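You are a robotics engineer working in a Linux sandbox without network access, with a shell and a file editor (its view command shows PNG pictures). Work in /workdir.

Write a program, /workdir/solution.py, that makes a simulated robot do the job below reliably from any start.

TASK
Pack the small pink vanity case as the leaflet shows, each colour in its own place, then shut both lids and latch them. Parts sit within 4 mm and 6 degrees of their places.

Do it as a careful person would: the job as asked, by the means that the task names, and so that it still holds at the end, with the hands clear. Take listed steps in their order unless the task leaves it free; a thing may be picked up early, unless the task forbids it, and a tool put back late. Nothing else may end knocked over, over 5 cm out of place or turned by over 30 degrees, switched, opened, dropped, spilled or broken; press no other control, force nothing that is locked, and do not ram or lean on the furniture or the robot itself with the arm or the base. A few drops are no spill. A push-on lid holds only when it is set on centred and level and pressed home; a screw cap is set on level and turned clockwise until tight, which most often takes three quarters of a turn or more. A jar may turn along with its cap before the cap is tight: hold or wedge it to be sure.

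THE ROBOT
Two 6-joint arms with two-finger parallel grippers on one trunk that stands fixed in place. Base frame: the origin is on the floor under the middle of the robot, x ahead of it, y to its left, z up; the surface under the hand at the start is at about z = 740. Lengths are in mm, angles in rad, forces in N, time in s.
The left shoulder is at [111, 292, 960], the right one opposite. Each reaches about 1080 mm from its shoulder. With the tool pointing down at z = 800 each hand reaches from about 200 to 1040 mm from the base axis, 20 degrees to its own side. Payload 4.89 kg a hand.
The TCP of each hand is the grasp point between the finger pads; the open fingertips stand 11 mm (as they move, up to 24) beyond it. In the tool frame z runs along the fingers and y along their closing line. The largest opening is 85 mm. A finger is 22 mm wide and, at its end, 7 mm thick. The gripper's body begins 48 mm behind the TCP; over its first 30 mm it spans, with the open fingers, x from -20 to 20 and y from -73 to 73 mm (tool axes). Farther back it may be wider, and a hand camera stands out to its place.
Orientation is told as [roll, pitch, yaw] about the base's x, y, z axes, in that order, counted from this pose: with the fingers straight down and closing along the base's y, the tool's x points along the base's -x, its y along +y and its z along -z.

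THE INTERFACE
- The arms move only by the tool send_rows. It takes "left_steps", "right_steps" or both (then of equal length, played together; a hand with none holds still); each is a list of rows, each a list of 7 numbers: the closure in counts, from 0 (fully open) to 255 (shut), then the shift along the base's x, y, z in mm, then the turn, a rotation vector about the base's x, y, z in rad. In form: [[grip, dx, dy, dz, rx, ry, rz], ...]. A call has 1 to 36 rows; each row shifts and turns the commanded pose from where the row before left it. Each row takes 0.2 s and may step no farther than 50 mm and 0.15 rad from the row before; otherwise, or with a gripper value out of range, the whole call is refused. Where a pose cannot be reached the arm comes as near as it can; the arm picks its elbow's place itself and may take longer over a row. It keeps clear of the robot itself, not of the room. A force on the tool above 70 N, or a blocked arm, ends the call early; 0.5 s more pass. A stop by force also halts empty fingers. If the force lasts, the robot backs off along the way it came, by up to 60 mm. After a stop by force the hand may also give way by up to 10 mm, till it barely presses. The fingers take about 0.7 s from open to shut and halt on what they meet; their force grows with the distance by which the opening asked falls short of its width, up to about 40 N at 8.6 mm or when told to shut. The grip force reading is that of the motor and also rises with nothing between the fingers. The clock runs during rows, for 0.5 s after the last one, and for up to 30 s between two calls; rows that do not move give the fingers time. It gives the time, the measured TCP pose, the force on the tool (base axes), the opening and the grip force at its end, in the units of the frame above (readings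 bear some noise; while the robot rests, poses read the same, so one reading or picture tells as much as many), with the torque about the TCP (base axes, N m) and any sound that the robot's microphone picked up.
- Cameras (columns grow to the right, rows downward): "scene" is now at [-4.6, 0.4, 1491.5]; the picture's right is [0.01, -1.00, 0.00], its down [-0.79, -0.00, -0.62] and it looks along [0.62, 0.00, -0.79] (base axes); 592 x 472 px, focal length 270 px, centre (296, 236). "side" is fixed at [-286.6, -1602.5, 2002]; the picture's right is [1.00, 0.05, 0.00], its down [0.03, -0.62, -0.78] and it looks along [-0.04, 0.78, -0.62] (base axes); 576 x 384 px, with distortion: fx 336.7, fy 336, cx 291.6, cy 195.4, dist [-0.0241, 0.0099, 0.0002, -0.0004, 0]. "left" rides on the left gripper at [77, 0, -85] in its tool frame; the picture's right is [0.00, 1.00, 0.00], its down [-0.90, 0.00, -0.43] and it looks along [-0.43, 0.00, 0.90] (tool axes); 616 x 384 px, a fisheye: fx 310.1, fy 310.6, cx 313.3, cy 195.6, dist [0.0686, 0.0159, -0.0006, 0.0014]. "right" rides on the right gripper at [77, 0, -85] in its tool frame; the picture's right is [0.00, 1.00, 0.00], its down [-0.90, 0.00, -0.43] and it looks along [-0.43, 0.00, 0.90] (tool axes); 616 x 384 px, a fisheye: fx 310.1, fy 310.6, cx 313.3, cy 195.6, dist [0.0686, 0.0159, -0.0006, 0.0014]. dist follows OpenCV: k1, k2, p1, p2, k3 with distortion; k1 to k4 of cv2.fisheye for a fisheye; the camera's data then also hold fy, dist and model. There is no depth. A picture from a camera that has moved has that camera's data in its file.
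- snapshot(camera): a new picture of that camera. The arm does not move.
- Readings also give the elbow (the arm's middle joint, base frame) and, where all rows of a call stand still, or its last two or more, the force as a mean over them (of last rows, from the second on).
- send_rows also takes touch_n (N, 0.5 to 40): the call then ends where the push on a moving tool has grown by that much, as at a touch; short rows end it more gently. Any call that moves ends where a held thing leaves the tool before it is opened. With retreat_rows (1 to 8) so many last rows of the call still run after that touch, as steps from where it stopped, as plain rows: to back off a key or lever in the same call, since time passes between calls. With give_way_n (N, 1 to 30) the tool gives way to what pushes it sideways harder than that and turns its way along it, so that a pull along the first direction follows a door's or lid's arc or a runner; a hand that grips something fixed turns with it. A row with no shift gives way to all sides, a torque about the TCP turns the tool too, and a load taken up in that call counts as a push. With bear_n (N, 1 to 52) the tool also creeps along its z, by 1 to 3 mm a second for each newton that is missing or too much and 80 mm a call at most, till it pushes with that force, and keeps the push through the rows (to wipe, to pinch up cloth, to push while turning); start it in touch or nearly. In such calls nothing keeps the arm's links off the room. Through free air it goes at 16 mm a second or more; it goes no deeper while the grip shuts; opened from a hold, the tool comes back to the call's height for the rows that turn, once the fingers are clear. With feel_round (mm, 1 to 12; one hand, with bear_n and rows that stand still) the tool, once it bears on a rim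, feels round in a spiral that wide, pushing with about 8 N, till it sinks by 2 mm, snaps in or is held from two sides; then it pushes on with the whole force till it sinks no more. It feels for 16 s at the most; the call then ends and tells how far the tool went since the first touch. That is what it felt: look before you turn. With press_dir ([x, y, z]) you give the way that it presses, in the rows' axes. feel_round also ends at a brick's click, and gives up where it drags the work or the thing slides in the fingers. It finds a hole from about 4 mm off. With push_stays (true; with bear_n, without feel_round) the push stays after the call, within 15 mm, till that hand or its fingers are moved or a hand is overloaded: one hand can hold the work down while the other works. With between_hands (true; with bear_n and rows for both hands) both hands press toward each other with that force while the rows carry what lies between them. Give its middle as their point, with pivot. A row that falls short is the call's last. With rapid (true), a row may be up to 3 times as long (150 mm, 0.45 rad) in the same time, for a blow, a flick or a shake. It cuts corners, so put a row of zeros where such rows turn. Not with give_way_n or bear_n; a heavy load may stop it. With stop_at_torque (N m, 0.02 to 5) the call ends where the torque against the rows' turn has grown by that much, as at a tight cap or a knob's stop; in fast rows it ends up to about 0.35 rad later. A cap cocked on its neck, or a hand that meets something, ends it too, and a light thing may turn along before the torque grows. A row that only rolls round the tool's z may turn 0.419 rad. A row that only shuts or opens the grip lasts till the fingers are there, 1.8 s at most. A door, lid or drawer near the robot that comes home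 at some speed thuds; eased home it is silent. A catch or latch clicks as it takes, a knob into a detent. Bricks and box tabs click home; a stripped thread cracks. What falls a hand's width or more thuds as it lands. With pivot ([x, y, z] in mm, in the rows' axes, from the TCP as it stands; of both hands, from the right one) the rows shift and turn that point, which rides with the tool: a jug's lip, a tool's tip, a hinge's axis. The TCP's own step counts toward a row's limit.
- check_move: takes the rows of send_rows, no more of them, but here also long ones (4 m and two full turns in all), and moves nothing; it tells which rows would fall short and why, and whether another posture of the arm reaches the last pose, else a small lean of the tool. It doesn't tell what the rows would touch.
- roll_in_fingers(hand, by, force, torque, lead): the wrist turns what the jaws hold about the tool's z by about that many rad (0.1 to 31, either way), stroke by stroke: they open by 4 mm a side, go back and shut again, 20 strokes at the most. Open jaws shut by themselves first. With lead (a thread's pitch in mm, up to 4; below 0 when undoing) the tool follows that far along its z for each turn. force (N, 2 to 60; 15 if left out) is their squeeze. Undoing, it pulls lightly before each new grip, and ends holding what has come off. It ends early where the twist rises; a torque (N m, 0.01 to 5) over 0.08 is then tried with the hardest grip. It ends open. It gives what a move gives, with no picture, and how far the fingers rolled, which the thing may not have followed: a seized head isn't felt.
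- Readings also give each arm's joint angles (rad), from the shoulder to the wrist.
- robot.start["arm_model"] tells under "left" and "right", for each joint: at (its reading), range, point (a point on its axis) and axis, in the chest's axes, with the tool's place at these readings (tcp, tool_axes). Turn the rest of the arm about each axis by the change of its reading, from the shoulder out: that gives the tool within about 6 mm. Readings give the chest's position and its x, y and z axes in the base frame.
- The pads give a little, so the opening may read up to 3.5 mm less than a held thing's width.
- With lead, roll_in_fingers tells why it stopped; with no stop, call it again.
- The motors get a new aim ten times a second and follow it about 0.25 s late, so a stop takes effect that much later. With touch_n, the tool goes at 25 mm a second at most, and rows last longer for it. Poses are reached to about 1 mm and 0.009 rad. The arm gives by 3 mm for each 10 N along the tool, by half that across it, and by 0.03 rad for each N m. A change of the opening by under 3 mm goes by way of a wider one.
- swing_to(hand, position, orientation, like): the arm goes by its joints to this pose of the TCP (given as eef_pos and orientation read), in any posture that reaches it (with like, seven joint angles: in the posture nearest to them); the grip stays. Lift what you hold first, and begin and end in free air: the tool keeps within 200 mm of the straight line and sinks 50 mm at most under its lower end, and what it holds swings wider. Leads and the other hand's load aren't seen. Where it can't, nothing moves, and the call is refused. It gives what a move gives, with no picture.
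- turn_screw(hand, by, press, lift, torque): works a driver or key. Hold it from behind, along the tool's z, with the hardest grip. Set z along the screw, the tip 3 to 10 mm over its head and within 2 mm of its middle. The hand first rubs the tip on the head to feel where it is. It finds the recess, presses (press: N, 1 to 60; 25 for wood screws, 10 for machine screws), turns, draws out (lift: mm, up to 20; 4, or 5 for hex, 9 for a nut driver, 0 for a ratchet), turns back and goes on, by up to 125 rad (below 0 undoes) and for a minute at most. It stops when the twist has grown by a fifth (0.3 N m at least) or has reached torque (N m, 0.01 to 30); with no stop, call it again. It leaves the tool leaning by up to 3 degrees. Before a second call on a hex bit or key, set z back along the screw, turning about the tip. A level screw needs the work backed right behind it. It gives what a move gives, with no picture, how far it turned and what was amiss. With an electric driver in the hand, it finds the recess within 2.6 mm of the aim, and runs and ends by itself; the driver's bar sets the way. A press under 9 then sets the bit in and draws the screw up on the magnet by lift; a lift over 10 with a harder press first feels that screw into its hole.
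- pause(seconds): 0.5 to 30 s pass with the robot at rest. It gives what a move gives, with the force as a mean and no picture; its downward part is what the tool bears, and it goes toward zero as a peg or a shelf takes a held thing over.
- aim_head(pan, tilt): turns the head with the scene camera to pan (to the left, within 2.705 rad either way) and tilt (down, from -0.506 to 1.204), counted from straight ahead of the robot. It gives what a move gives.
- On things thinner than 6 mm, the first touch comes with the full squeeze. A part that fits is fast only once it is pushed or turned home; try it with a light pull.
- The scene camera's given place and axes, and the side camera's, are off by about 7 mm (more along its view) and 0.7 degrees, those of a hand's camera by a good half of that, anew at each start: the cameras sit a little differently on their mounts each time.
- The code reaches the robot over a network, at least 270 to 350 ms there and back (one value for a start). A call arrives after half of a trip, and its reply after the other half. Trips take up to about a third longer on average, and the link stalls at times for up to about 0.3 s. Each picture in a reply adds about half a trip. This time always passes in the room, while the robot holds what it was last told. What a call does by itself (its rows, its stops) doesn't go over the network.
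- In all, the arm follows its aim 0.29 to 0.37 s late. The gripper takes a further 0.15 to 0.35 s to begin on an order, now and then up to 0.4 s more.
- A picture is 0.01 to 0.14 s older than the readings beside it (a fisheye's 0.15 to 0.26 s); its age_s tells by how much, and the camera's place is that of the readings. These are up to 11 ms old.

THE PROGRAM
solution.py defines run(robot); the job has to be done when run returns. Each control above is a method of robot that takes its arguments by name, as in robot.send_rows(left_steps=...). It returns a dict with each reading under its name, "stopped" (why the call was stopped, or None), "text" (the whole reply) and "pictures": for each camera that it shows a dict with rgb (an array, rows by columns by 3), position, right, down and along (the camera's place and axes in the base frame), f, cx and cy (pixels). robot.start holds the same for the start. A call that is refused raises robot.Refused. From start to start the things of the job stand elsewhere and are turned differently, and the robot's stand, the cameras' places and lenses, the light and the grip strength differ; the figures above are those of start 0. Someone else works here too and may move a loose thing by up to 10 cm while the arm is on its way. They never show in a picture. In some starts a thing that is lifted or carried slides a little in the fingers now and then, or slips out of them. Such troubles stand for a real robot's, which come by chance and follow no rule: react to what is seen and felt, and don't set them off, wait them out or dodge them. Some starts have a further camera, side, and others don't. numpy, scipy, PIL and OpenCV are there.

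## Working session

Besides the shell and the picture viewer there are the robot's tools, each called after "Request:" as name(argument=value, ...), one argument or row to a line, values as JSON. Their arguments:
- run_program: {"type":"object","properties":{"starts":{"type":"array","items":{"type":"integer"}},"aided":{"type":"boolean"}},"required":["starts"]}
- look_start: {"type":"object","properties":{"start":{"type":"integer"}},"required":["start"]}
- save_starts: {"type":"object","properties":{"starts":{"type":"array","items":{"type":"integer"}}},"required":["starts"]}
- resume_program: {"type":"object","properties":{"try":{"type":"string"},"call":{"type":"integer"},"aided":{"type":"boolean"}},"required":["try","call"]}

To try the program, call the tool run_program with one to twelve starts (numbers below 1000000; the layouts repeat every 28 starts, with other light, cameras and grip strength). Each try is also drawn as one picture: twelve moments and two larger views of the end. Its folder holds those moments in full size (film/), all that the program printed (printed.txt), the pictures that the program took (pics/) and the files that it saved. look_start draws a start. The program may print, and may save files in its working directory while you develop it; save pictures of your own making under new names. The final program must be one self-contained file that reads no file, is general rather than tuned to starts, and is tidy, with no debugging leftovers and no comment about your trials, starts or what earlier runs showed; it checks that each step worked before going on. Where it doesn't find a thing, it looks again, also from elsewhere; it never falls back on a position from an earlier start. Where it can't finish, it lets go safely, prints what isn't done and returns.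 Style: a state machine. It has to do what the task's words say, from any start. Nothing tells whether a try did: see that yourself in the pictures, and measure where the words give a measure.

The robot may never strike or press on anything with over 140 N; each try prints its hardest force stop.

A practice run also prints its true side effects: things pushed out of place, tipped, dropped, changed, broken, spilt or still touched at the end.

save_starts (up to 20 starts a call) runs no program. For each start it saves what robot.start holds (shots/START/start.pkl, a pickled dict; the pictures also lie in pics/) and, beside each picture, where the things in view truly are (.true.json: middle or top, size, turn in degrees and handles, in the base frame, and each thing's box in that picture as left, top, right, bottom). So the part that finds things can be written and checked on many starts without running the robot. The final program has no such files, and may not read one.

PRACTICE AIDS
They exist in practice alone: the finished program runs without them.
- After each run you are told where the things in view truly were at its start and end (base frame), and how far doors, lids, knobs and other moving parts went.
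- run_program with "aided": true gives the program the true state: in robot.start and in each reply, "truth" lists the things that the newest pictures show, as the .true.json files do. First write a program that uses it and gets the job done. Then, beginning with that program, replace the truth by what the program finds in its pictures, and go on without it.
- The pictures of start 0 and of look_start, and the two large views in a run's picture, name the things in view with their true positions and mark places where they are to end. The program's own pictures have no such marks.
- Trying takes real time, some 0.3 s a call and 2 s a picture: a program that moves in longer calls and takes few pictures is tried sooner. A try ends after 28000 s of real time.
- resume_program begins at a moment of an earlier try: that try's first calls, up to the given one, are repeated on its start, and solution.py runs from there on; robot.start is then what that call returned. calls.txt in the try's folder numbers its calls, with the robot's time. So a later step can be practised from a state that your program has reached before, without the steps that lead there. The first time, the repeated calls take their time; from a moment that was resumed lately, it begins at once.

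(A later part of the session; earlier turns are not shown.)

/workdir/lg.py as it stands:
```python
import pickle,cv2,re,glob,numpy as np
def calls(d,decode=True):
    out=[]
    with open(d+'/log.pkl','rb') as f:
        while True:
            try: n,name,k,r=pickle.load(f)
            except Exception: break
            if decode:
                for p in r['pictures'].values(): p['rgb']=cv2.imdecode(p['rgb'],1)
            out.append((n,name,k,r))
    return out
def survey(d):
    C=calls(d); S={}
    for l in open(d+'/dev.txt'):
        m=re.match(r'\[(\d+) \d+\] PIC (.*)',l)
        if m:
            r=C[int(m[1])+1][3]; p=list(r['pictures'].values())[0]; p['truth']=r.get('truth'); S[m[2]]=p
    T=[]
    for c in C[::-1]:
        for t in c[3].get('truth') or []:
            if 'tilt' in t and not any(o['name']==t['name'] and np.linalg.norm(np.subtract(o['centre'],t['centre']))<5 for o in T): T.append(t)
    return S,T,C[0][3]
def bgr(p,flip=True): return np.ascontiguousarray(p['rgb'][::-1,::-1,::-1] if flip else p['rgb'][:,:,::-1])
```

```bash
cd /workdir && cp solution.py old/solution_v11_clean.py && python chk.py 049 && tail -75 runs/049_start166/calls.txt | cut -c1-150; cat rs.py; cat mk.sh; cat src/tap.py
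```

```text
049_start155 inspections 3 searches: ['left 746.0s after 6 calls']
049_start156 inspections 4 searches: ['left 773.7s after 8 calls']
049_start157 inspections 3 searches: ['left 834.6s after 8 calls', 'left 867.3s after 5 calls']
049_start158 inspections 4 searches: ['right 608.4s after 7 calls', 'left 751.4s after 6 calls', 'left 837.1s after 7 calls']
049_start159 inspections 3 searches: []
049_start160 inspections 3 searches: []
049_start161 inspections 3 searches: ['right 576.7s after 6 calls', 'right 604.2s after 8 calls', 'left 797.7s after 8 calls']
049_start162 inspections 3 searches: ['left 774.0s after 8 calls']
049_start163 inspections 3 searches: ['left 484.6s after 6 calls']
049_start164 inspections 3 searches: []
049_start165 inspections 7 searches: ['left 261.6s after 7 calls', 'left 618.0s after 8 calls']
049_start166 inspections 7 searches: ['left 478.0s after 7 calls', 'right 616.8s after 7 calls', 'left 793.6s after 9 calls', 'left 843.5s after 2 calls', 'left 893.1s after 2 calls', 'left 943.8s after 2 calls']
520 889.3 s check_move
521 892.9 s send_rows
522 893.1 s snapshot
523 893.6 s check_move
524 896.1 s send_rows
525 896.4 s snapshot
526 896.9 s check_move
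527 900.0 s send_rows
528 900.3 s snapshot
529 900.7 s check_move
530 903.2 s send_rows
531 903.5 s snapshot
532 904.0 s check_move
533 906.7 s send_rows
534 907.0 s snapshot
535 907.5 s check_move
536 910.2 s send_rows
537 910.5 s snapshot
538 910.9 s check_move
539 913.9 s send_rows
540 914.1 s snapshot
541 914.8 s check_move
542 919.0 s send_rows
543 919.2 s snapshot
544 919.7 s check_move
545 924.0 s send_rows
546 924.3 s snapshot
547 924.8 s check_move
548 926.7 s send_rows
549 927.0 s snapshot
550 927.5 s check_move
551 930.2 s send_rows
552 930.5 s snapshot
553 930.9 s check_move
554 934.5 s send_rows
555 934.8 s snapshot
556 940.0 s check_move
557 943.5 s send_rows
558 943.8 s snapshot
559 944.2 s check_move
560 946.8 s send_rows
561 947.0 s snapshot
562 947.5 s check_move
563 950.6 s send_rows
564 950.9 s snapshot
565 951.3 s check_move
566 953.8 s send_rows
567 954.1 s snapshot
568 954.5 s check_move
569 957.3 s send_rows
570 957.6 s snapshot
571 958.0 s check_move
572 960.7 s send_rows
573 961.0 s snapshot
574 961.5 s check_move
575 964.4 s send_rows
576 964.7 s snapshot
577 965.3 s check_move
578 969.4 s send_rows
579 969.7 s snapshot
580 970.2 s check_move
581 974.5 s send_rows
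582 974.8 s snapshot
583 975.2 s check_move
584 977.1 s send_rows
585 977.4 s snapshot
586 977.9 s check_move
587 980.6 s send_rows
588 980.9 s snapshot
589 981.3 s check_move
590 984.9 s send_rows
591 985.1 s snapshot
592 989.7 s send_rows
593 990.0 s check_move
594 993.9 s send_rows
"""python rs.py <dir> <call> <tail.py>: solution.py that starts from the state logged at that call; tail defines go(p)"""
import sys,pickle,glob
S=[]
with open(sys.argv[1]+'/states.pkl','rb') as f:
    while True:
        try: S.append(pickle.load(f))
        except Exception: break
n=int(sys.argv[2]); s=[x for x in S if x[0]==n][0]; print('state',s[0],s[1])
import numpy as np
if not isinstance(s[2]['foot'],tuple) or np.shape(s[2]['foot'][0])!=(3,): s[2]['foot']=(np.array([220,0,740.]),np.eye(3))
src=''.join(open(f).read() for f in sorted(glob.glob('src/[a-r]_*.py'))+['src/tap.py'])
tail=open(sys.argv[3]).read() if len(sys.argv)>3 else 'def go(p):\n    p.find_case=getattr(p,%r); p.run()\n'%s[1]
src+='\n'+tail+'''
def _run(robot):
    s=_pk.loads(%r)
    robot.start=dict(s['hands'][0][5],**s['hands'][1][5])
    p=Packer(robot); _restore(p,s); go(p)
'''%pickle.dumps(s[2])
open('solution.py','w').write(src)
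cd /workdir; cat src/[a-r]_*.py src/tap.py > solution.py; python -c "import ast;ast.parse(open('solution.py').read())"; wc -l solution.py


# ---- development logging (not part of the final program) ----
import pickle as _pk, time as _tm, traceback as _tb
_LOG = None
_TN={'green box':'wispy','lemon box':'hoop','lilac box':'brow','white box':'cotton'}
def _err(t,hand,f):
    if f is None: return 'NONE'
    o='at %s'%np.array2string(f.origin,precision=1,suppress_small=True)
    key=_TN.get(t.name) or [w for w in('lip','nail','tint','tray','divider') if w in t.name][0]
    c=[x for x in _LOG.truth or [] if key in x['name']]
    if not c: return o
    C=np.round(hand.case.origin/50-[.66,.1,0])*50+[33,5,0]
    tr=min(c,key=lambda x:np.linalg.norm(x['centre']-C-f.origin))
    tilt=np.degrees(np.arccos(np.clip(f.axes[2,2],-1,1)))
    dy=0 if t.kind=='tube' else wrap(np.degrees(f.yaw)-tr['yaw']-(90 if t.kind=='box' else 0),180)
    return o+' ERR %s tilt %.1f/%d dyaw %.1f'%(np.array2string(f.origin+C-tr['centre'],precision=1,suppress_small=True),tilt,tr['tilt'],dy)
_F=lambda f: None if f is None else (f.origin,f.axes)
_G=lambda f: None if f is None else Frame(*f)
def _state(p):
    ix=lambda t: None if t is None else p.things.index(t)
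    return dict(things=[(_F(t.frame),t.packed,t.score) for t in p.things],hands=[(_F(h.case),h.mount,h.gain,h.closure,_F(h.aim),{k:v for k,v in h.reply.items() if k not in('pictures','truth')}) for h in(p.left,p.right)],
        hand=p.hand.side,foot=_F(p.leaflet),to_close=list(p.to_close),thing=ix(p.thing),held=_F(p.held),goal=_F(p.goal),target='place' if p.thing and p.target is p.thing.place else _F(p.target),inspected=p.inspected,lids=dict(p.lid_angles),
        grasp=p.grasp and (p.grasp.cost,_F(p.grasp.tool),p.grasp.opening,p.grasp.away,p.grasp.width))
def _restore(p,s):
    for t,(f,k,sc) in zip(p.things,s['things']): t.frame,t.packed,t.score=_G(f),k,sc
    for h,(c,m,g,cl,aim,r) in zip((p.left,p.right),s['hands']): h.case,h.mount,h.gain,h.closure,h.aim,h.reply=_G(c),m,g,cl,_G(aim),r
    p.hand=getattr(p,s['hand']); p.leaflet=_G(s['foot']); p.to_close=list(s['to_close']); p.thing=None if s['thing'] is None else p.things[s['thing']]
    p.goal=_G(s['goal']); p.target=p.thing.place if isinstance(s['target'],str) else _G(s['target']); p.inspected=s['inspected']; p.lid_angles=s.get('lids',p.lid_angles)
    if p.thing: p.hold(_G(s['held']))
    if s['grasp']: g=s['grasp']; p.grasp=Grasp(g[0],_G(g[1]),g[4] if len(g)>4 else p.thing and p.thing.width,g[2],g[3])
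def dev(*a):
    if not _LOG or a[0] is None: return
    if a[0]=='==':
        import sys; _pk.dump((_LOG.n,a[1],_state(sys._getframe(1).f_locals['self'])),_LOG.st); _LOG.st.flush()
    if len(a)>3 and isinstance(a[1],Thing): a=(a[0],a[1].name,_err(*a[1:4]))+a[4:]
    _LOG.note(' '.join(np.array2string(x, precision=2 if abs(x).max()<5 else 1, suppress_small=True, max_line_width=200) if isinstance(x, np.ndarray) else ('%.2f' % x if isinstance(x, (float,np.floating)) else str(x)) for x in a))
class _Tap:
    def __init__(s, robot):
        s.r = robot; s.start = robot.start; s.Refused = robot.Refused; s.f = open('log.pkl', 'wb'); s.txt = open('dev.txt', 'w'); s.st = open('states.pkl','wb'); s.n = 0; s.lastpic = -5; s.t = 0; s.truth = robot.start.get('truth'); s.cpu = _tm.process_time()
        s.put('start', {}, robot.start)
    def note(s, t):
        s.txt.write('[%d %.0f] %s\n' % (s.n, s.t, t)); s.txt.flush()
    def put(s, name, k, r):
        r2 = dict(r); r2['pictures'] = {c: dict(p, rgb=cv2.imencode('.png', p['rgb'])[1]) for c, p in (r.get('pictures') or {}).items()}
        _pk.dump((s.n, name, k, r2), s.f); s.f.flush(); s.t = r.get('t', s.t)
        if r.get('truth') and r['pictures']:
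            s.truth = r['truth'] + (s.truth if s.lastpic == s.n - 1 else []); s.lastpic = s.n
    def __getattr__(s, name):
        def call(**k):
            c = _tm.process_time() - s.cpu
            if c > 2: s.note('cpu %.1f' % c)
            r = getattr(s.r, name)(**k); s.n += 1; s.put(name, k, r)
            if r.get('stopped'): s.note('STOP ' + str(r['stopped'])[:110])
            for l in r.get('text', '').split('\n'):
                if l.startswith('heard'): s.note(l)
            s.cpu = _tm.process_time()
            return r
        return call
_run = run
def run(robot):
    global _LOG
    _LOG = _Tap(robot)
    try: _run(_LOG)
    except Exception:
        dev(_tb.format_exc()); raise
```

View /workdir/v/a.png

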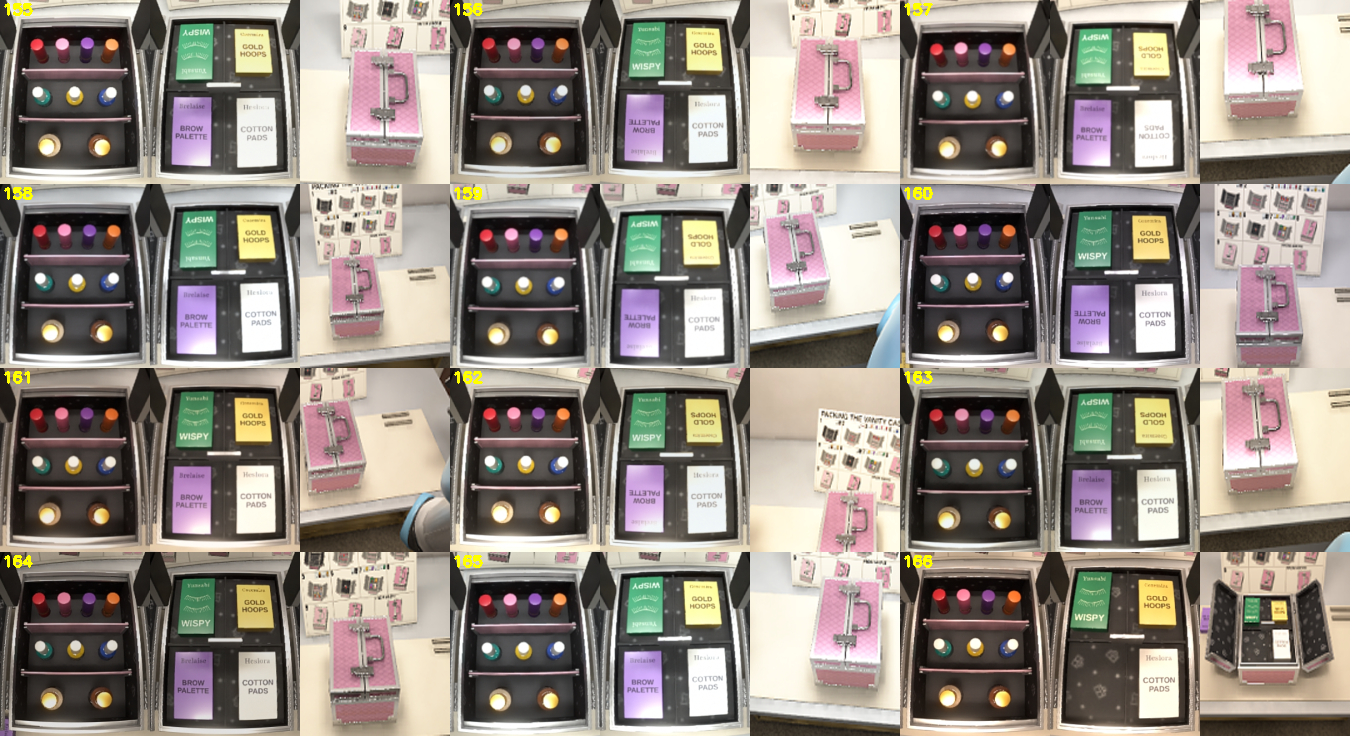

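```bash
cd /workdir && cat drop_tail.py; echo ----; cat trough_tail.py; echo ----; cat ed.py; echo ----; ls old; grep -n "bear_n" -r old/*/ src *.py | head; echo; cat st.py; cat rd.py
```

```text
import random as _rnd
_send,_carry,_survey,_choose=Hand.send,Packer.carry,Packer.survey,Packer.choose
_D={'row':None,'n':0}
def _s(self,rows,**o):
    if _D['row'] is not None and len(rows)>3:
        rows=[[150 if i>=_D['row'] else r[0]]+r[1:] for i,r in enumerate(rows)][:_D['row']+6]; _D['row']=None
        r=_send(self,rows,**o); self.aim=self.tool; return False
    return _send(self,rows,**o)
def _c(self):
    if self.thing.kind in KINDS and not self.tries[self.thing,'devdrop'] and _D['n']<MAXDROPS:
        _D['n']+=1; self.tries[self.thing,'devdrop']=1
        _D['row']=_rnd.Random(int(self.right.mount[0]*1e6)+_D['n']).choice(ROWS); dev('DEVDROP',self.thing.name,_D['row'])
    return _carry(self)
def _sv(self,poses):
    if self.hand is self.right: _survey(self,poses)
def _ch(self):
    if self.due()[0].kind=='tube':
        for t in self.things:
            if t.kind=='tube': t.packed=True
        self.inspected=True
    if self.due()[0].kind not in KINDS: 
        self.work_with(self.left); self.look_from(CASE_VIEWS[:2],True); return None
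    self.inspected=True
    return _choose(self)
_loose=Packer.loose
Packer.loose=lambda self:[t for t in _loose(self) if t.kind in('divider','tray')]
Hand.send,Packer.carry,Packer.survey,Packer.choose=_s,_c,_sv,_ch
_c.__name__,_ch.__name__='carry','choose'
----
def go(p):
    import itertools
    spots=iter(SPOTS); carry,search,choose=p.carry,p.search,p.choose; survey=p.survey; D={'n':0,'skip':False}
    def c():
        t=p.thing
        if t in p.due() and not p.tries[t,'dropped'] and D['n']<len(SPOTS):
            p.tries[t,'dropped']=1; x,y,z,yaw=SPOTS[D['n']]; D['n']+=1
            p.travel(tool_at((x,y,z),0,yaw)); p.hand.grip(85); dev('DEVDROP',t.name,x,y,z,yaw); D['skip']=True
            return p.recover
        return carry()
    def sv(poses):
        if D['skip'] and poses is not OTHER_VIEWS: p.thing.score=0; return
        survey(poses)
    def se():
        C=p.left.case.origin; t=p.thing; seen={}; _n=_LOG.put
        if over_case(t): D['skip']=True
        def put(name,k,r):
            _n(name,k,r)
            for x in r.get('truth') or []:
                if r['pictures'] and (_TN.get(t.name) or (t.name+" tray").split()[1]) in x['name']: seen[tuple(x['centre'])]=x
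        _LOG.put=put; r=search(); _LOG.put=_n; D['skip']=False
        for x in seen.values():
            c=np.array(x['centre'])-C
            if not any(o is not t and o.frame and np.linalg.norm(o.frame.origin-c)<6 for o in p.things): dev('LANDED',t.name,c,'tilt',x['tilt'],'yaw',x['yaw'])
        return r
    def ch():
        if D['n']==len(SPOTS) and all(t.packed for t in p.things if p.tries[t,'dropped']): return None
        return choose()
    c.__name__,se.__name__,ch.__name__='carry','search','choose'
    p.carry,p.search,p.choose,p.survey=c,se,ch,sv
    for h in (p.left,p.right): h.reply=p.robot.r.start if h.side+'_eef_pos' in p.robot.r.start else h.reply; h.aim=h.tool
    p.find_case=p.choose; p.run()
----
H='src/e_hand.py'; P='src/d_plan.py'; J='src/f_job.py'; T='src/c_things.py'; A='src/a_base.py'; B='src/b_calib.py'
def sub(p,a,b,n=1):
    s=open(p).read(); assert s.count(a)==n,(p,a,s.count(a))
    open(p,'w').write(s.replace(a,b))
def between(p,a,b,new):
    s=open(p).read(); i=s.index(a); j=s.index(b,i) if b else len(s); open(p,'w').write(s[:i]+new+s[j:])
----
ba.py
c_things_v1.py
lib0.py
solution_v11_clean.py
solution_v9.py
src_v1
src_v10
src_v11
src_v2
src_v3
src_v4
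src_v5
src_v6
src_v7
src_v8
src_v9
t1.py
t3.py
t4.py
t5.py
t7.py
t8.py
e1.py:13:                hand.move(hand.aim.shifted(way), step=1.5, bear_n=3)

"""loads states of a try into the present source"""
import glob,sys,pickle,time,numpy as np
from lg import *
from mont import mont
np.set_printoptions(precision=2,suppress=True,linewidth=200)
for f in sorted(glob.glob('/workdir/src/[a-r]_*.py'))+['/workdir/src/tap.py']: exec(compile(open(f).read(),f,'exec'))
class Note:
    truth=None; n=0; lines=[]; verbose=False
    def note(s,t):
        s.lines.append(t)
        if s.verbose: print('    ',t)
_LOG=NOTE=Note(); ERR=_err
class Stop(Exception): pass
class Try:
    def __init__(s,d):
        s.C=calls(d,False); s.S=[]
        with open(d+'/states.pkl','rb') as f:
            while True:
                try: s.S.append(pickle.load(f))
                except Exception: break
    def pic(s,n):
        p=list(s.C[n][3]['pictures'].values())[0]; return dict(p,rgb=cv2.imdecode(p['rgb'],1))
    def packer(s,state):
        class R:
            class Refused(Exception): pass
            start=s.C[0][3]
        p=Packer(R()); _restore(p,state); return p
    def view(s,p,n,lenient=True):
        """ColourView of picture call n"""
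        h=getattr(p,s.C[n][2]['camera']); keep=h.reply
        h.reply=next(c[3] for c in s.C[n::-1] if h.side+'_opening' in c[3])
        v=ColourView(s.pic(n),h.mount,h.case,h.gain,h.fingers(),lenient); h.reply=keep
        NOTE.truth=(s.C[n][3].get('truth') or [])+((s.C[n-1][3].get('truth') or []) if s.C[n-1][3]['pictures'] else [])
        return v
def draw(v,pairs,scale=1):
    im=cv2.resize(v.rgb[:,:,::-1].astype(np.uint8),None,fx=scale,fy=scale,interpolation=cv2.INTER_CUBIC)
    for t,f in pairs:
        if f is None: continue
        for u in v.project(f.out(t.outline(v,f)[0])):
            if abs(u).max()<2000: cv2.circle(im,tuple(int(round(c)) for c in (u+.5)*scale-.5),0 if scale<2 else 1,(255,0,0),-1)
    return np.ascontiguousarray(im[::-1,::-1])
import sys,numpy as np
from lg import *
C=calls(sys.argv[1],False); side=sys.argv[2]
for rng in sys.argv[3:]:
    a,b=map(int,rng.split('-'))
    for n,name,k,r in C[a:b+1]:
        if name=='send_rows': print(n,'t=%.1f'%r['t'],len(k.get(side+'_steps',[])),'rows',np.round(r[side+'_eef_pos']).astype(int),'op',r[side+'_opening'],'ff',r[side+'_finger_force'],'F',r[side+'_ft_force'],'M',r[side+'_moment'],(r['stopped'] or '')[:60].replace('stopped in ',''),[l for l in r['text'].split('\n') if l.startswith('heard')])
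        else: print(n,name,k.get('camera',''),r.get('t'))
    print()
```

```bash
cd /workdir && sed -n 425,452p runs/049_start166/calls.txt | tr '\n' ';'; echo; ls runs/049_start166/pics | grep png | tail -62 | tr '\n' ' '; echo; ls runs | tr '\n' ' ' | tail -c 1100; echo; grep -n "==" runs/048_start143/dev.txt | tail -42 | cut -c1-90
```

```text
425 750.2 s check_move;426 750.5 s snapshot;427 751.0 s snapshot;428 753.0 s send_rows;429 754.4 s send_rows;430 757.8 s send_rows;431 759.1 s send_rows;432 761.1 s send_rows;433 763.4 s send_rows;434 765.1 s send_rows;435 766.7 s send_rows;436 767.0 s snapshot;437 767.7 s check_move;438 772.0 s send_rows;439 772.3 s check_move;440 772.6 s snapshot;441 777.9 s send_rows;442 780.0 s send_rows;443 782.5 s send_rows;444 782.9 s check_move;445 786.6 s send_rows;446 787.8 s send_rows;447 789.5 s send_rows;448 789.8 s check_move;449 793.3 s send_rows;450 793.6 s snapshot;451 794.0 s check_move;452 796.6 s send_rows;
423_right.png 424_left.png 435_left.png 438_left.png 441_left.png 445_left.png 453_left.png 454_right.png 464_left.png 468_left.png 476_left.png 477_right.png 486_left.png 490_left.png 501_left.png 504_left.png 507_left.png 510_left.png 513_left.png 516_left.png 519_left.png 522_left.png 526_left.png 529_left.png 532_left.png 535_left.png 538_left.png 541_left.png 544_left.png 547_left.png 550_left.png 553_left.png 556_left.png 560_left.png 563_left.png 566_left.png 569_left.png 572_left.png 575_left.png 578_left.png 581_left.png 584_left.png 587_left.png 590_left.png 593_left.png 597_left.png 600_left.png 603_left.png 606_left.png 609_left.png 612_left.png 615_left.png 618_left.png 621_left.png 624_left.png 627_left.png 630_left.png 634_left.png 637_left.png 640_left.png 643_left.png 646_left.png 
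art0 028_start1 028_start2 028_start3 028_start4 029_start103 030_start104 030_start105 030_start106 030_start107 030_start108 030_start109 030_start110 030_start111 030_start112 030_start113 030_start114 030_start115 031_start99 032_start104 033_start104 034_start1 034_start2 034_start3 034_start4 035_start1 035_start3 035_start4 036_start116 037_start117 037_start118 037_start119 037_start120 037_start121 037_start122 037_start123 037_start124 037_start125 037_start126 037_start127 037_start128 038_start129 038_start130 038_start131 038_start132 038_start133 038_start134 038_start135 038_start136 038_start137 038_start138 038_start139 038_start140 039_start129 040_start133 041_start141 041_start142 042_start133 043_start129 044_start129 045_start133 046_start133 047_start133 048_start143 048_start144 048_start145 048_start146 048_start147 048_start148 048_start149 048_start150 048_start151 048_start152 048_start153 048_start154 049_start155 049_start156 049_start157 049_start158 049_start159 049_start160 049_start161 049_start162 049_start163 049_start164 049_start165 049_start166 
293:[334 631] == lift white box
295:[336 636] == carry white box
296:[339 641] == measure white box
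300:[341 641] == enter white box
301:[342 644] == seat white box
304:[344 649] == release white box
305:[348 657] == check white box
307:[350 659] == choose white box
311:[350 659] == approach green box
314:[355 671] == lift green box
316:[357 676] == carry green box
317:[360 681] == measure green box
321:[362 681] == enter green box
322:[363 684] == seat green box
325:[365 689] == release green box
326:[369 696] == check green box
328:[371 698] == choose green box
331:[371 698] == approach lemon box
334:[376 710] == lift lemon box
336:[378 714] == carry lemon box
337:[381 720] == measure lemon box
341:[383 720] == enter lemon box
342:[384 723] == seat lemon box
345:[385 727] == release lemon box
346:[389 734] == check lemon box
348:[391 736] == choose lemon box
350:[391 736] == approach lilac box
353:[396 748] == lift lilac box
355:[398 753] == carry lilac box
356:[401 759] == measure lilac box
360:[403 759] == enter lilac box
361:[404 763] == seat lilac box
364:[406 768] == release lilac box
365:[410 775] == check lilac box
367:[412 777] == choose lilac box
368:[412 777] == inspect lilac box
373:[421 791] == choose lilac box
374:[421 791] == shut_lid lilac box
377:[428 818] == shut_lid lilac box
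380:[437 845] == latch lilac box
384:[441 859] == latch lilac box
388:[445 873] == clear_away lilac box
```

```bash
cd /workdir && cat e1.py | head -40; python - <<'E'
import cv2,numpy as np
d='runs/049_start166/pics/'
ims=[cv2.imread(d+'%d_left.png'%n)[::-1,::-1] for n in (637,640,643,646)]
cv2.imwrite('v/b.png',np.vstack([np.hstack(ims[:2]),np.hstack(ims[2:])]))
E
for d in runs/030_start1{04,05,06}; do echo $d; grep "== \(approach\|carry\|release\) .*box" $d/dev.txt | head -12 | tr '\n' ';'; echo; done
```

```text
from ed import *
sub(J,'''        gaps = {other: Room(''','''        if thing.kind == "box" and over_case(thing) and thing.frame.axes[2, 2] > 0.85 and self.may_try("drag", 4):
            return self.drag
        gaps = {other: Room(''')
sub(J,'''    def approach(self):''','''    def drag(self):
        """Lays the shut fingertips on a box that lies astray over the case, and draws it toward its place."""
        hand, thing = self.hand, self.thing
        top = tool_at(thing.frame.origin + Z * (fingertip(0) + thing.half[2]))
        way = np.clip(thing.place.origin - thing.frame.origin, (-20, -70, 0), (20, 70, 0))
        hand.grip(wait=False)
        if not self.travel(top.shifted(40 * Z)):
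            if hand.move(top.shifted(-6 * Z), step=2, touch_n=2.5):
                hand.move(hand.aim.shifted(way), step=1.5, bear_n=3)
                dev("dragged", hand.tool.origin, hand.force)
                hand.aim = hand.tool
            hand.move(hand.aim.shifted(60 * Z), step=15)
            dev("after", hand.tool.origin - hand.aim.origin)
        self.inspected = False
        return self.search

    def approach(self):''')
runs/030_start104
[275 603] == approach green box;[281 619] == carry green box;[288 632] == release green box;[294 640] == approach white box;[300 658] == carry white box;[307 671] == release white box;[313 680] == approach lilac box;[319 696] == carry lilac box;[325 707] == release lilac box;[331 716] == approach lemon box;[337 735] == carry lemon box;[345 750] == release lemon box;
runs/030_start105
[273 615] == approach lemon box;[279 634] == carry lemon box;[286 648] == release lemon box;[292 657] == approach white box;[298 676] == carry white box;[305 690] == release white box;[311 699] == approach lilac box;[317 716] == carry lilac box;[324 728] == release lilac box;[349 783] == approach green box;[355 800] == carry green box;[362 813] == release green box;
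runs/030_start106
[277 622] == approach white box;[283 638] == carry white box;[291 654] == release white box;[297 663] == approach green box;[303 680] == carry green box;[311 695] == release green box;[317 704] == approach lilac box;[323 721] == carry lilac box;[330 735] == release lilac box;[355 793] == approach lemon box;[361 811] == carry lemon box;[369 826] == release lemon box;
```

View /workdir/v/b.png

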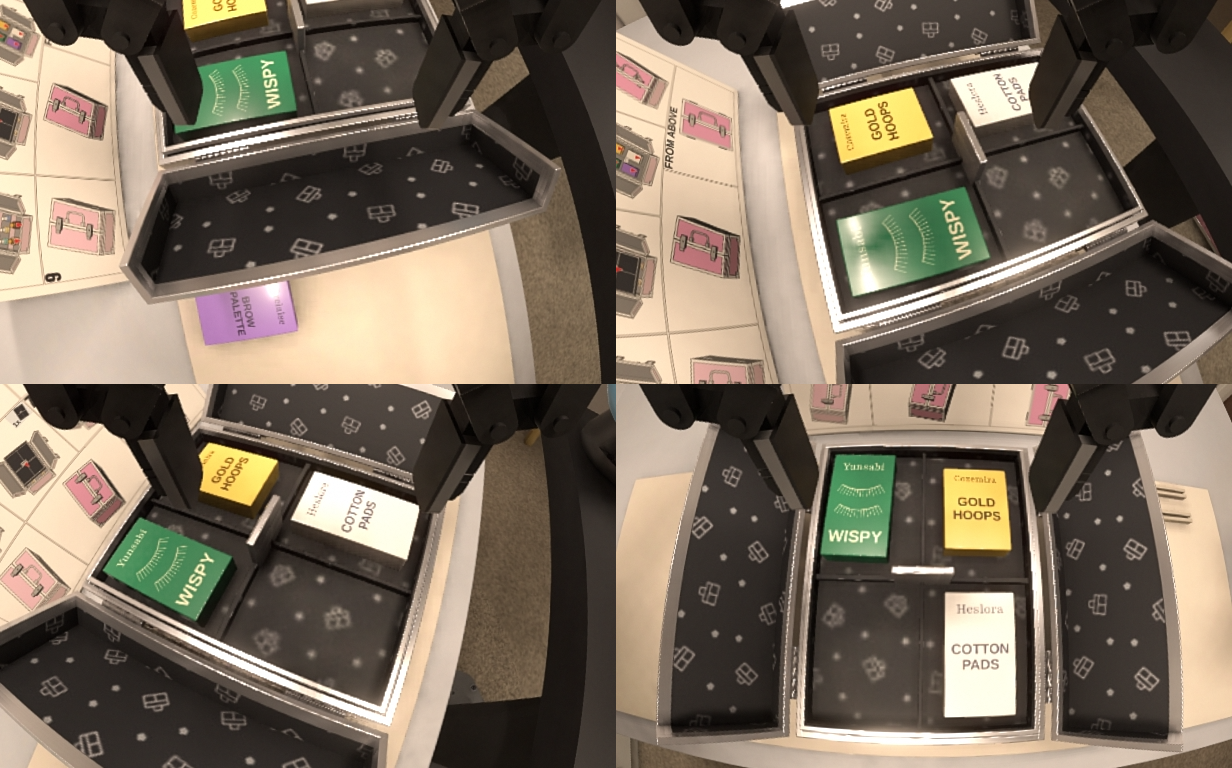

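```bash
cd /workdir && for d in runs/04[3-7]*; do echo $d; grep -h "DEVDROP\|LANDED\|dragged\|== drag\|after" $d/dev.txt | cut -c1-130 | head -40; done
```

```text
runs/043_start129
[21 419] LANDED orange lip colour [195.7 270.5 754. ] tilt 95 yaw -98.00
[31 441] DEVDROP orange lip colour -40 135 950 0
[47 460] LANDED orange lip colour [-69.3 123.5 843. ] tilt 90 yaw -90.00
[81 518] LANDED orange lip colour [-69.3 123.5 843. ] tilt 90 yaw -90.00
[96 539] LANDED orange lip colour [-69.3 123.5 843. ] tilt 90 yaw -90.00
[111 560] LANDED orange lip colour [-69.3 123.5 843. ] tilt 90 yaw -90.00
runs/044_start129
[21 419] LANDED orange lip colour [195.7 270.5 754. ] tilt 95 yaw -98.00
[31 441] DEVDROP orange lip colour 30 135 950 0
[47 460] LANDED orange lip colour [ -2.3 123.5 843. ] tilt 90 yaw -90.00
[112 590] DEVDROP yellow nail lacquer 20 140 960 1.30
[128 611] LANDED yellow nail lacquer [ 22.7 138.5 863. ] tilt 45 yaw -170.00
[155 664] DEVDROP blue nail lacquer 0 125 950 0.60
[171 684] LANDED blue nail lacquer [-20.3 107.5 857. ] tilt 97 yaw 170.00
[199 741] DEVDROP teal nail lacquer -10 150 960 0.20
[230 785] LANDED teal nail lacquer [-61.3 142.5 761. ] tilt 90 yaw 125.00
[316 951] LANDED teal nail lacquer [-61.3 142.5 761. ] tilt 90 yaw 125.00
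[365 1045] LANDED teal nail lacquer [-61.3 142.5 761. ] tilt 90 yaw 125.00
[413 1146] LANDED teal nail lacquer [-61.3 142.5 761. ] tilt 90 yaw 125.00
[460 1238] LANDED teal nail lacquer [-61.3 142.5 761. ] tilt 90 yaw 125.00
[487 1284] LANDED teal nail lacquer [-119.3  158.5  760. ] tilt 90 yaw 142.00
[558 1408] LANDED teal nail lacquer [255.7 558.5 776. ] tilt 0 yaw 133.00
runs/045_start133
runs/046_start133
[15 637] LANDED tray [ -23.  -292.7  766. ] tilt 0 yaw -180.00
[54 709] DEVDROP lemon box -55 112 885 0
[85 760] LANDED lemon box [-52.  116.3 756. ] tilt 0 yaw -91.00
[95 782] DEVDROP white box -50 108 885 0.10
[126 832] LANDED white box [-51.  112.3 776. ] tilt 0 yaw -85.00
[136 855] DEVDROP lilac box 40 116 885 -0.15
[167 905] LANDED lilac box [ 54.  114.3 756. ] tilt 0 yaw -89.00
[188 937] LANDED green box [-13.  239.3 756. ] tilt 0 yaw -92.00
[209 967] LANDED green box [-13.  239.3 756. ] tilt 0 yaw -92.00
[230 998] LANDED green box [-13.  239.3 756. ] tilt 0 yaw -92.00
runs/047_start133
[15 637] LANDED tray [ -24.  -291.7  766. ] tilt 0 yaw -180.00
[56 713] DEVDROP lemon box -55 112 885 0
[72 735] LANDED lemon box [-51.  112.3 853. ] tilt 45 yaw -90.00
[72 735] == drag lemon box
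[77 760] dragged [-33.1  39.2 878.1] [1.  0.3 0.1]
[78 762] after [ 0.6  0.4 -0.1]
[93 781] LANDED lemon box [-38.   62.3 852. ] tilt 25 yaw -90.00
[93 781] == drag lemon box
[98 805] dragged [-17.9  -4.  858.2] [-1.7 11.9  1.5]
[99 807] after [-0.71 -3.8   0.8 ]
[114 826] LANDED lemon box [-39.   35.3 842. ] tilt 0 yaw -78.00
[146 890] DEVDROP white box -50 108 885 0.10
[162 912] LANDED white box [-50.  105.3 857. ] tilt 7 yaw -89.00
[162 912] == drag white box
[167 936] dragged [-58.9  35.5 860.2] [ 0.3 -0.3 -0.3]
[168 938] after [-0.4  0.5  0.2]
[183 957] LANDED white box [-51.  102.3 855. ] tilt 22 yaw -89.00
[183 957] == drag white box
[188 981] dragged [-58.7  31.9 876. ] [ 0.4 -0.7  0.1]
[189 983] after [-0.  -1.4  0. ]
[204 1002] LANDED white box [-55.   58.3 854. ] tilt 30 yaw -89.00
[227 1041] LANDED white box [-54.   55.3 853. ] tilt 27 yaw -89.00
[246 1069] LANDED white box [-54.   55.3 853. ] tilt 27 yaw -89.00
[269 1107] LANDED white box [-53.   55.3 853. ] tilt 27 yaw -89.00
[292 1147] LANDED white box [-52.   53.3 852. ] tilt 25 yaw -89.00
[311 1175] LANDED white box [-52.   53.3 852. ] tilt 25 yaw -89.00
[334 1213] LANDED white box [-52.   51.3 852. ] tilt 25 yaw -90.00
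[349 1236] LANDED white box [-52.   51.3 852. ] tilt 25 yaw -90.00
[364 1261] LANDED white box [-52.   51.3 852. ] tilt 25 yaw -90.00
[379 1285] LANDED white box [-52.   51.3 852. ] tilt 25 yaw -90.00
```

```bash
cd /workdir && awk -F'[][ ]' '$2>=56' runs/047_start133/dev.txt | grep -v "cpu\|== choose" | cut -c1-170 | head -90; grep -n "dev(" src/f_job.py | cut -c1-150
```

```text
[56 713] DEVDROP lemon box -55 112 885 0
[56 713] == recover lemon box
[56 713] DROPPED lemon box [-51.5 111.5 885.2]
[57 714] == search lemon box
[57 714] NARROW -17.39 25 [-55. 112. 885.] [ -6.2 130.  964.7]
[72 735] found inside lemon box at [-53.2 109.5 836.9] ERR [ -1.2  -2.5 -16.1] tilt 7.2/45 dyaw -0.6 0.60
[72 735] LANDED lemon box [-51.  112.3 853. ] tilt 45 yaw -90.00
[72 735] plan lemon box NONE
[72 735] == make_room lemon box
[72 735] == drag lemon box
[72 735] NARROW 25 -3.48 [  8.9   0.  981.6] [-53.2 109.5 911. ]
[75 748] STOP stopped in row 10 (left hand): the force on the tool changed by as much as was asked; the commanded pose now l
[77 760] MISS [ -0.6  -0.5 -19.6]
[77 760] dragged [-33.1  39.2 878.1] [1.  0.3 0.1]
[78 762] after [ 0.6  0.4 -0.1]
[78 762] == search lemon box
[93 781] found inside lemon box at [-38.7  62.4 852.3] ERR [0.3 0.4 0.3] tilt 24.6/25 dyaw -0.3 0.85
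[93 781] LANDED lemon box [-38.   62.3 852. ] tilt 25 yaw -90.00
[93 781] plan lemon box NONE
[93 781] == make_room lemon box
[93 781] == drag lemon box
[96 793] STOP stopped in row 22 (left hand): the force on the tool changed by as much as was asked; the commanded pose now l
[98 805] MISS [  0.1   3.9 -30.3]
[98 805] dragged [-17.9  -4.  858.2] [-1.7 11.9  1.5]
[99 807] after [-0.71 -3.8   0.8 ]
[99 807] == search lemon box
[114 826] found inside lemon box at [-40.   34.6 841.6] ERR [ 0.  -0.4 -0.4] tilt 0.9/0 dyaw 0.4 0.80
[114 826] LANDED lemon box [-39.   35.3 842. ] tilt 0 yaw -78.00
[114 826] plan lemon box 0 0.00 18.02 8.97 72 [ 0.  0. 15.]
[114 826] == approach lemon box
[118 834] hover lemon box at [-39.8  34.6 841.4] ERR [ 0.2 -0.4 -0.6] tilt 0.9/0 dyaw 0.4 0.76 [ 0.16  0.08 -0.19]
[118 834] others [('green ', 0.0, 0.0), ('lilac ', 0.0, 0.0), ('white ', 0.0, 0.0)]
[119 838] == lift lemon box
[120 841] grip 51.60 [-0.04 -3.27  1.99]
[121 843] == carry lemon box
[121 843] NARROW -2.72 18.97 [-39.9  34.9 880.6] [ 56.1 -42.7 897.9]
[124 847] == measure lemon box
[126 847] fits [0.74 0.74 0.74] -14.72
[126 847] nominal lemon box at [ 57.2 -46.3 875. ] ERR [-0.8 -0.3  0. ] tilt 1.0/1 dyaw -0.4
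[126 847] held lemon box at [ 57.4 -46.3 874.8] ERR [-0.6 -0.3 -0.2] tilt 1.0/1 dyaw -0.4 [-0.16  0.    0.24] -0.30 51.60
[126 847] == enter lemon box
[127 851] == seat lemon box
[130 858] STOP stopped in row 13 (left hand): the force on the tool changed by as much as was asked; the commanded pose now l
[130 858] seat [0. 0. 0.] [ 0.39 -1.15 -0.53]
[130 858] == release lemon box
[134 865] == check lemon box
[136 866] sits lemon box at [ 56.5 -44.1 842.3] ERR [-0.5 -0.1  0.3] tilt 0.0/0 dyaw -0.0 0.80 [-0.38 -1.36 -0.  ] 1
[136 866] plan green box NONE
[136 866] plan lilac box 0 6.27 12.75 10.14 62 [11.3 -0.5 53.8]
[136 866] plan white box 0 0.00 12.74 8.04 62 [ 0.  0. 15.]
[136 866] == approach white box
[140 872] hover white box at [111.  340.9 754.4] ERR [ 1.  -0.1 -1.6] tilt 2.9/0 dyaw 0.2 0.67 [ 0.62  0.11 -2.12]
[140 872] others [('green ', 0.0, 0.0), ('lilac ', 0.71, 0.96)]
[141 878] == lift white box
[142 880] grip 51.00 [-0.94  1.16  0.07]
[143 882] == carry white box
[143 882] NARROW 25 -17.32 [110.3 341.  873.5] [-50. 108. 885.]
[146 890] DEVDROP white box -50 108 885 0.10
[146 890] == recover white box
[146 890] DROPPED white box [-52.9 108.5 885.4]
[147 892] == search white box
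[147 892] NARROW -16.60 25 [-50. 108. 885.] [ -6.2 130.  964.7]
[162 912] found inside white box at [-50.7 105.3 856.7] ERR [ 0.3  0.3 -0.3] tilt 6.5/7 dyaw -0.2 0.91
[162 912] LANDED white box [-50.  105.3 857. ] tilt 7 yaw -89.00
[162 912] plan white box NONE
[162 912] == make_room white box
[162 912] == drag white box
[165 924] STOP stopped in row 23 (left hand): the force on the tool changed by as much as was asked; the commanded pose now l
[167 936] MISS [ -0.2   0.6 -30.9]
[167 936] dragged [-58.9  35.5 860.2] [ 0.3 -0.3 -0.3]
[168 938] after [-0.4  0.5  0.2]
[168 938] == search white box
[183 957] found inside white box at [-52.4 101.9 855.1] ERR [-0.4 -0.1  0.1] tilt 22.1/22 dyaw -0.2 0.83
[183 957] LANDED white box [-51.  102.3 855. ] tilt 22 yaw -89.00
[183 957] plan white box NONE
[183 957] == make_room white box
[183 957] == drag white box
[186 969] STOP stopped in row 22 (left hand): the force on the tool changed by as much as was asked; the commanded pose now l
[188 981] MISS [ -0.6   0.1 -15.6]
[188 981] dragged [-58.7  31.9 876. ] [ 0.4 -0.7  0.1]
[189 983] after [-0.  -1.4  0. ]
[189 983] == search white box
[204 1002] found inside white box at [-56.5  60.  846.6] ERR [-0.5  2.  -7.4] tilt 2.3/30 dyaw -0.0 0.72
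[204 1002] LANDED white box [-55.   58.3 854. ] tilt 30 yaw -89.00
[204 1002] plan white box 0 25 15.40 4.57 72 [ -0. -80.  14.]
[204 1002] == approach white box
[208 1010] hover white box at [-58.   59.5 851.4] ERR [-2.   1.5 -2.6] tilt 1.7/30 dyaw -0.5 0.58 [-1.45 -0.52  4.82]
[208 1010] others [('green ', 0.0, 0.0), ('lilac ', 0.0, 0.0)]
[209 1014] == lift white box
[210 1017] grip 39.30 [ 1.7 -1.3  7.2]
69:            dev("==", state.__name__, self.thing.name if self.thing else "")
152:                dev("found", thing, self.hand, frame, thing.score)
161:        dev("found inside", thing, self.hand, frame, score)
284:        dev("swung", hand.tool.origin - path[-1].origin, hand.reply[hand.side + "_ft_force"])
317:        dev("hover", thing, hand, frame, score, frame.origin - thing.frame.origin)
318:        dev("others", [(o.name[:6], *np.round(np.r_[o.match([view], o.frame, self.blockers(o))] / [o.score, 1], 2).tolist()) for o in self.loose()
340:        dev("grip", hand.opening, hand.tool.origin - tool.origin)
370:        dev("taken", taker.opening, taker.force, taker.tool.origin - pinch.origin)
417:        dev("nominal", thing, hand, tool @ self.held)
418:        dev("held", thing, hand, tool @ held, held.origin - self.held.origin, rotation_between(self.held, held)[1] * 1000, hand.opening)
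458:        dev("seat", offset, hand.tool.out(foot) - goal.out(foot))
493:        dev("sits", thing, self.hand, frame, thing.match(views, frame, blockers)[0][0], thing.place.into(frame.origin), len(views))
511:                dev("AMISS", thing, self.hand, frame, thing.score)
523:        dev("DROPPED", self.thing.name, self.hand.tool.origin)
544:        dev("lid", hand.tool.origin)
564:        dev("latch", hand.tool.origin, clicked)
```

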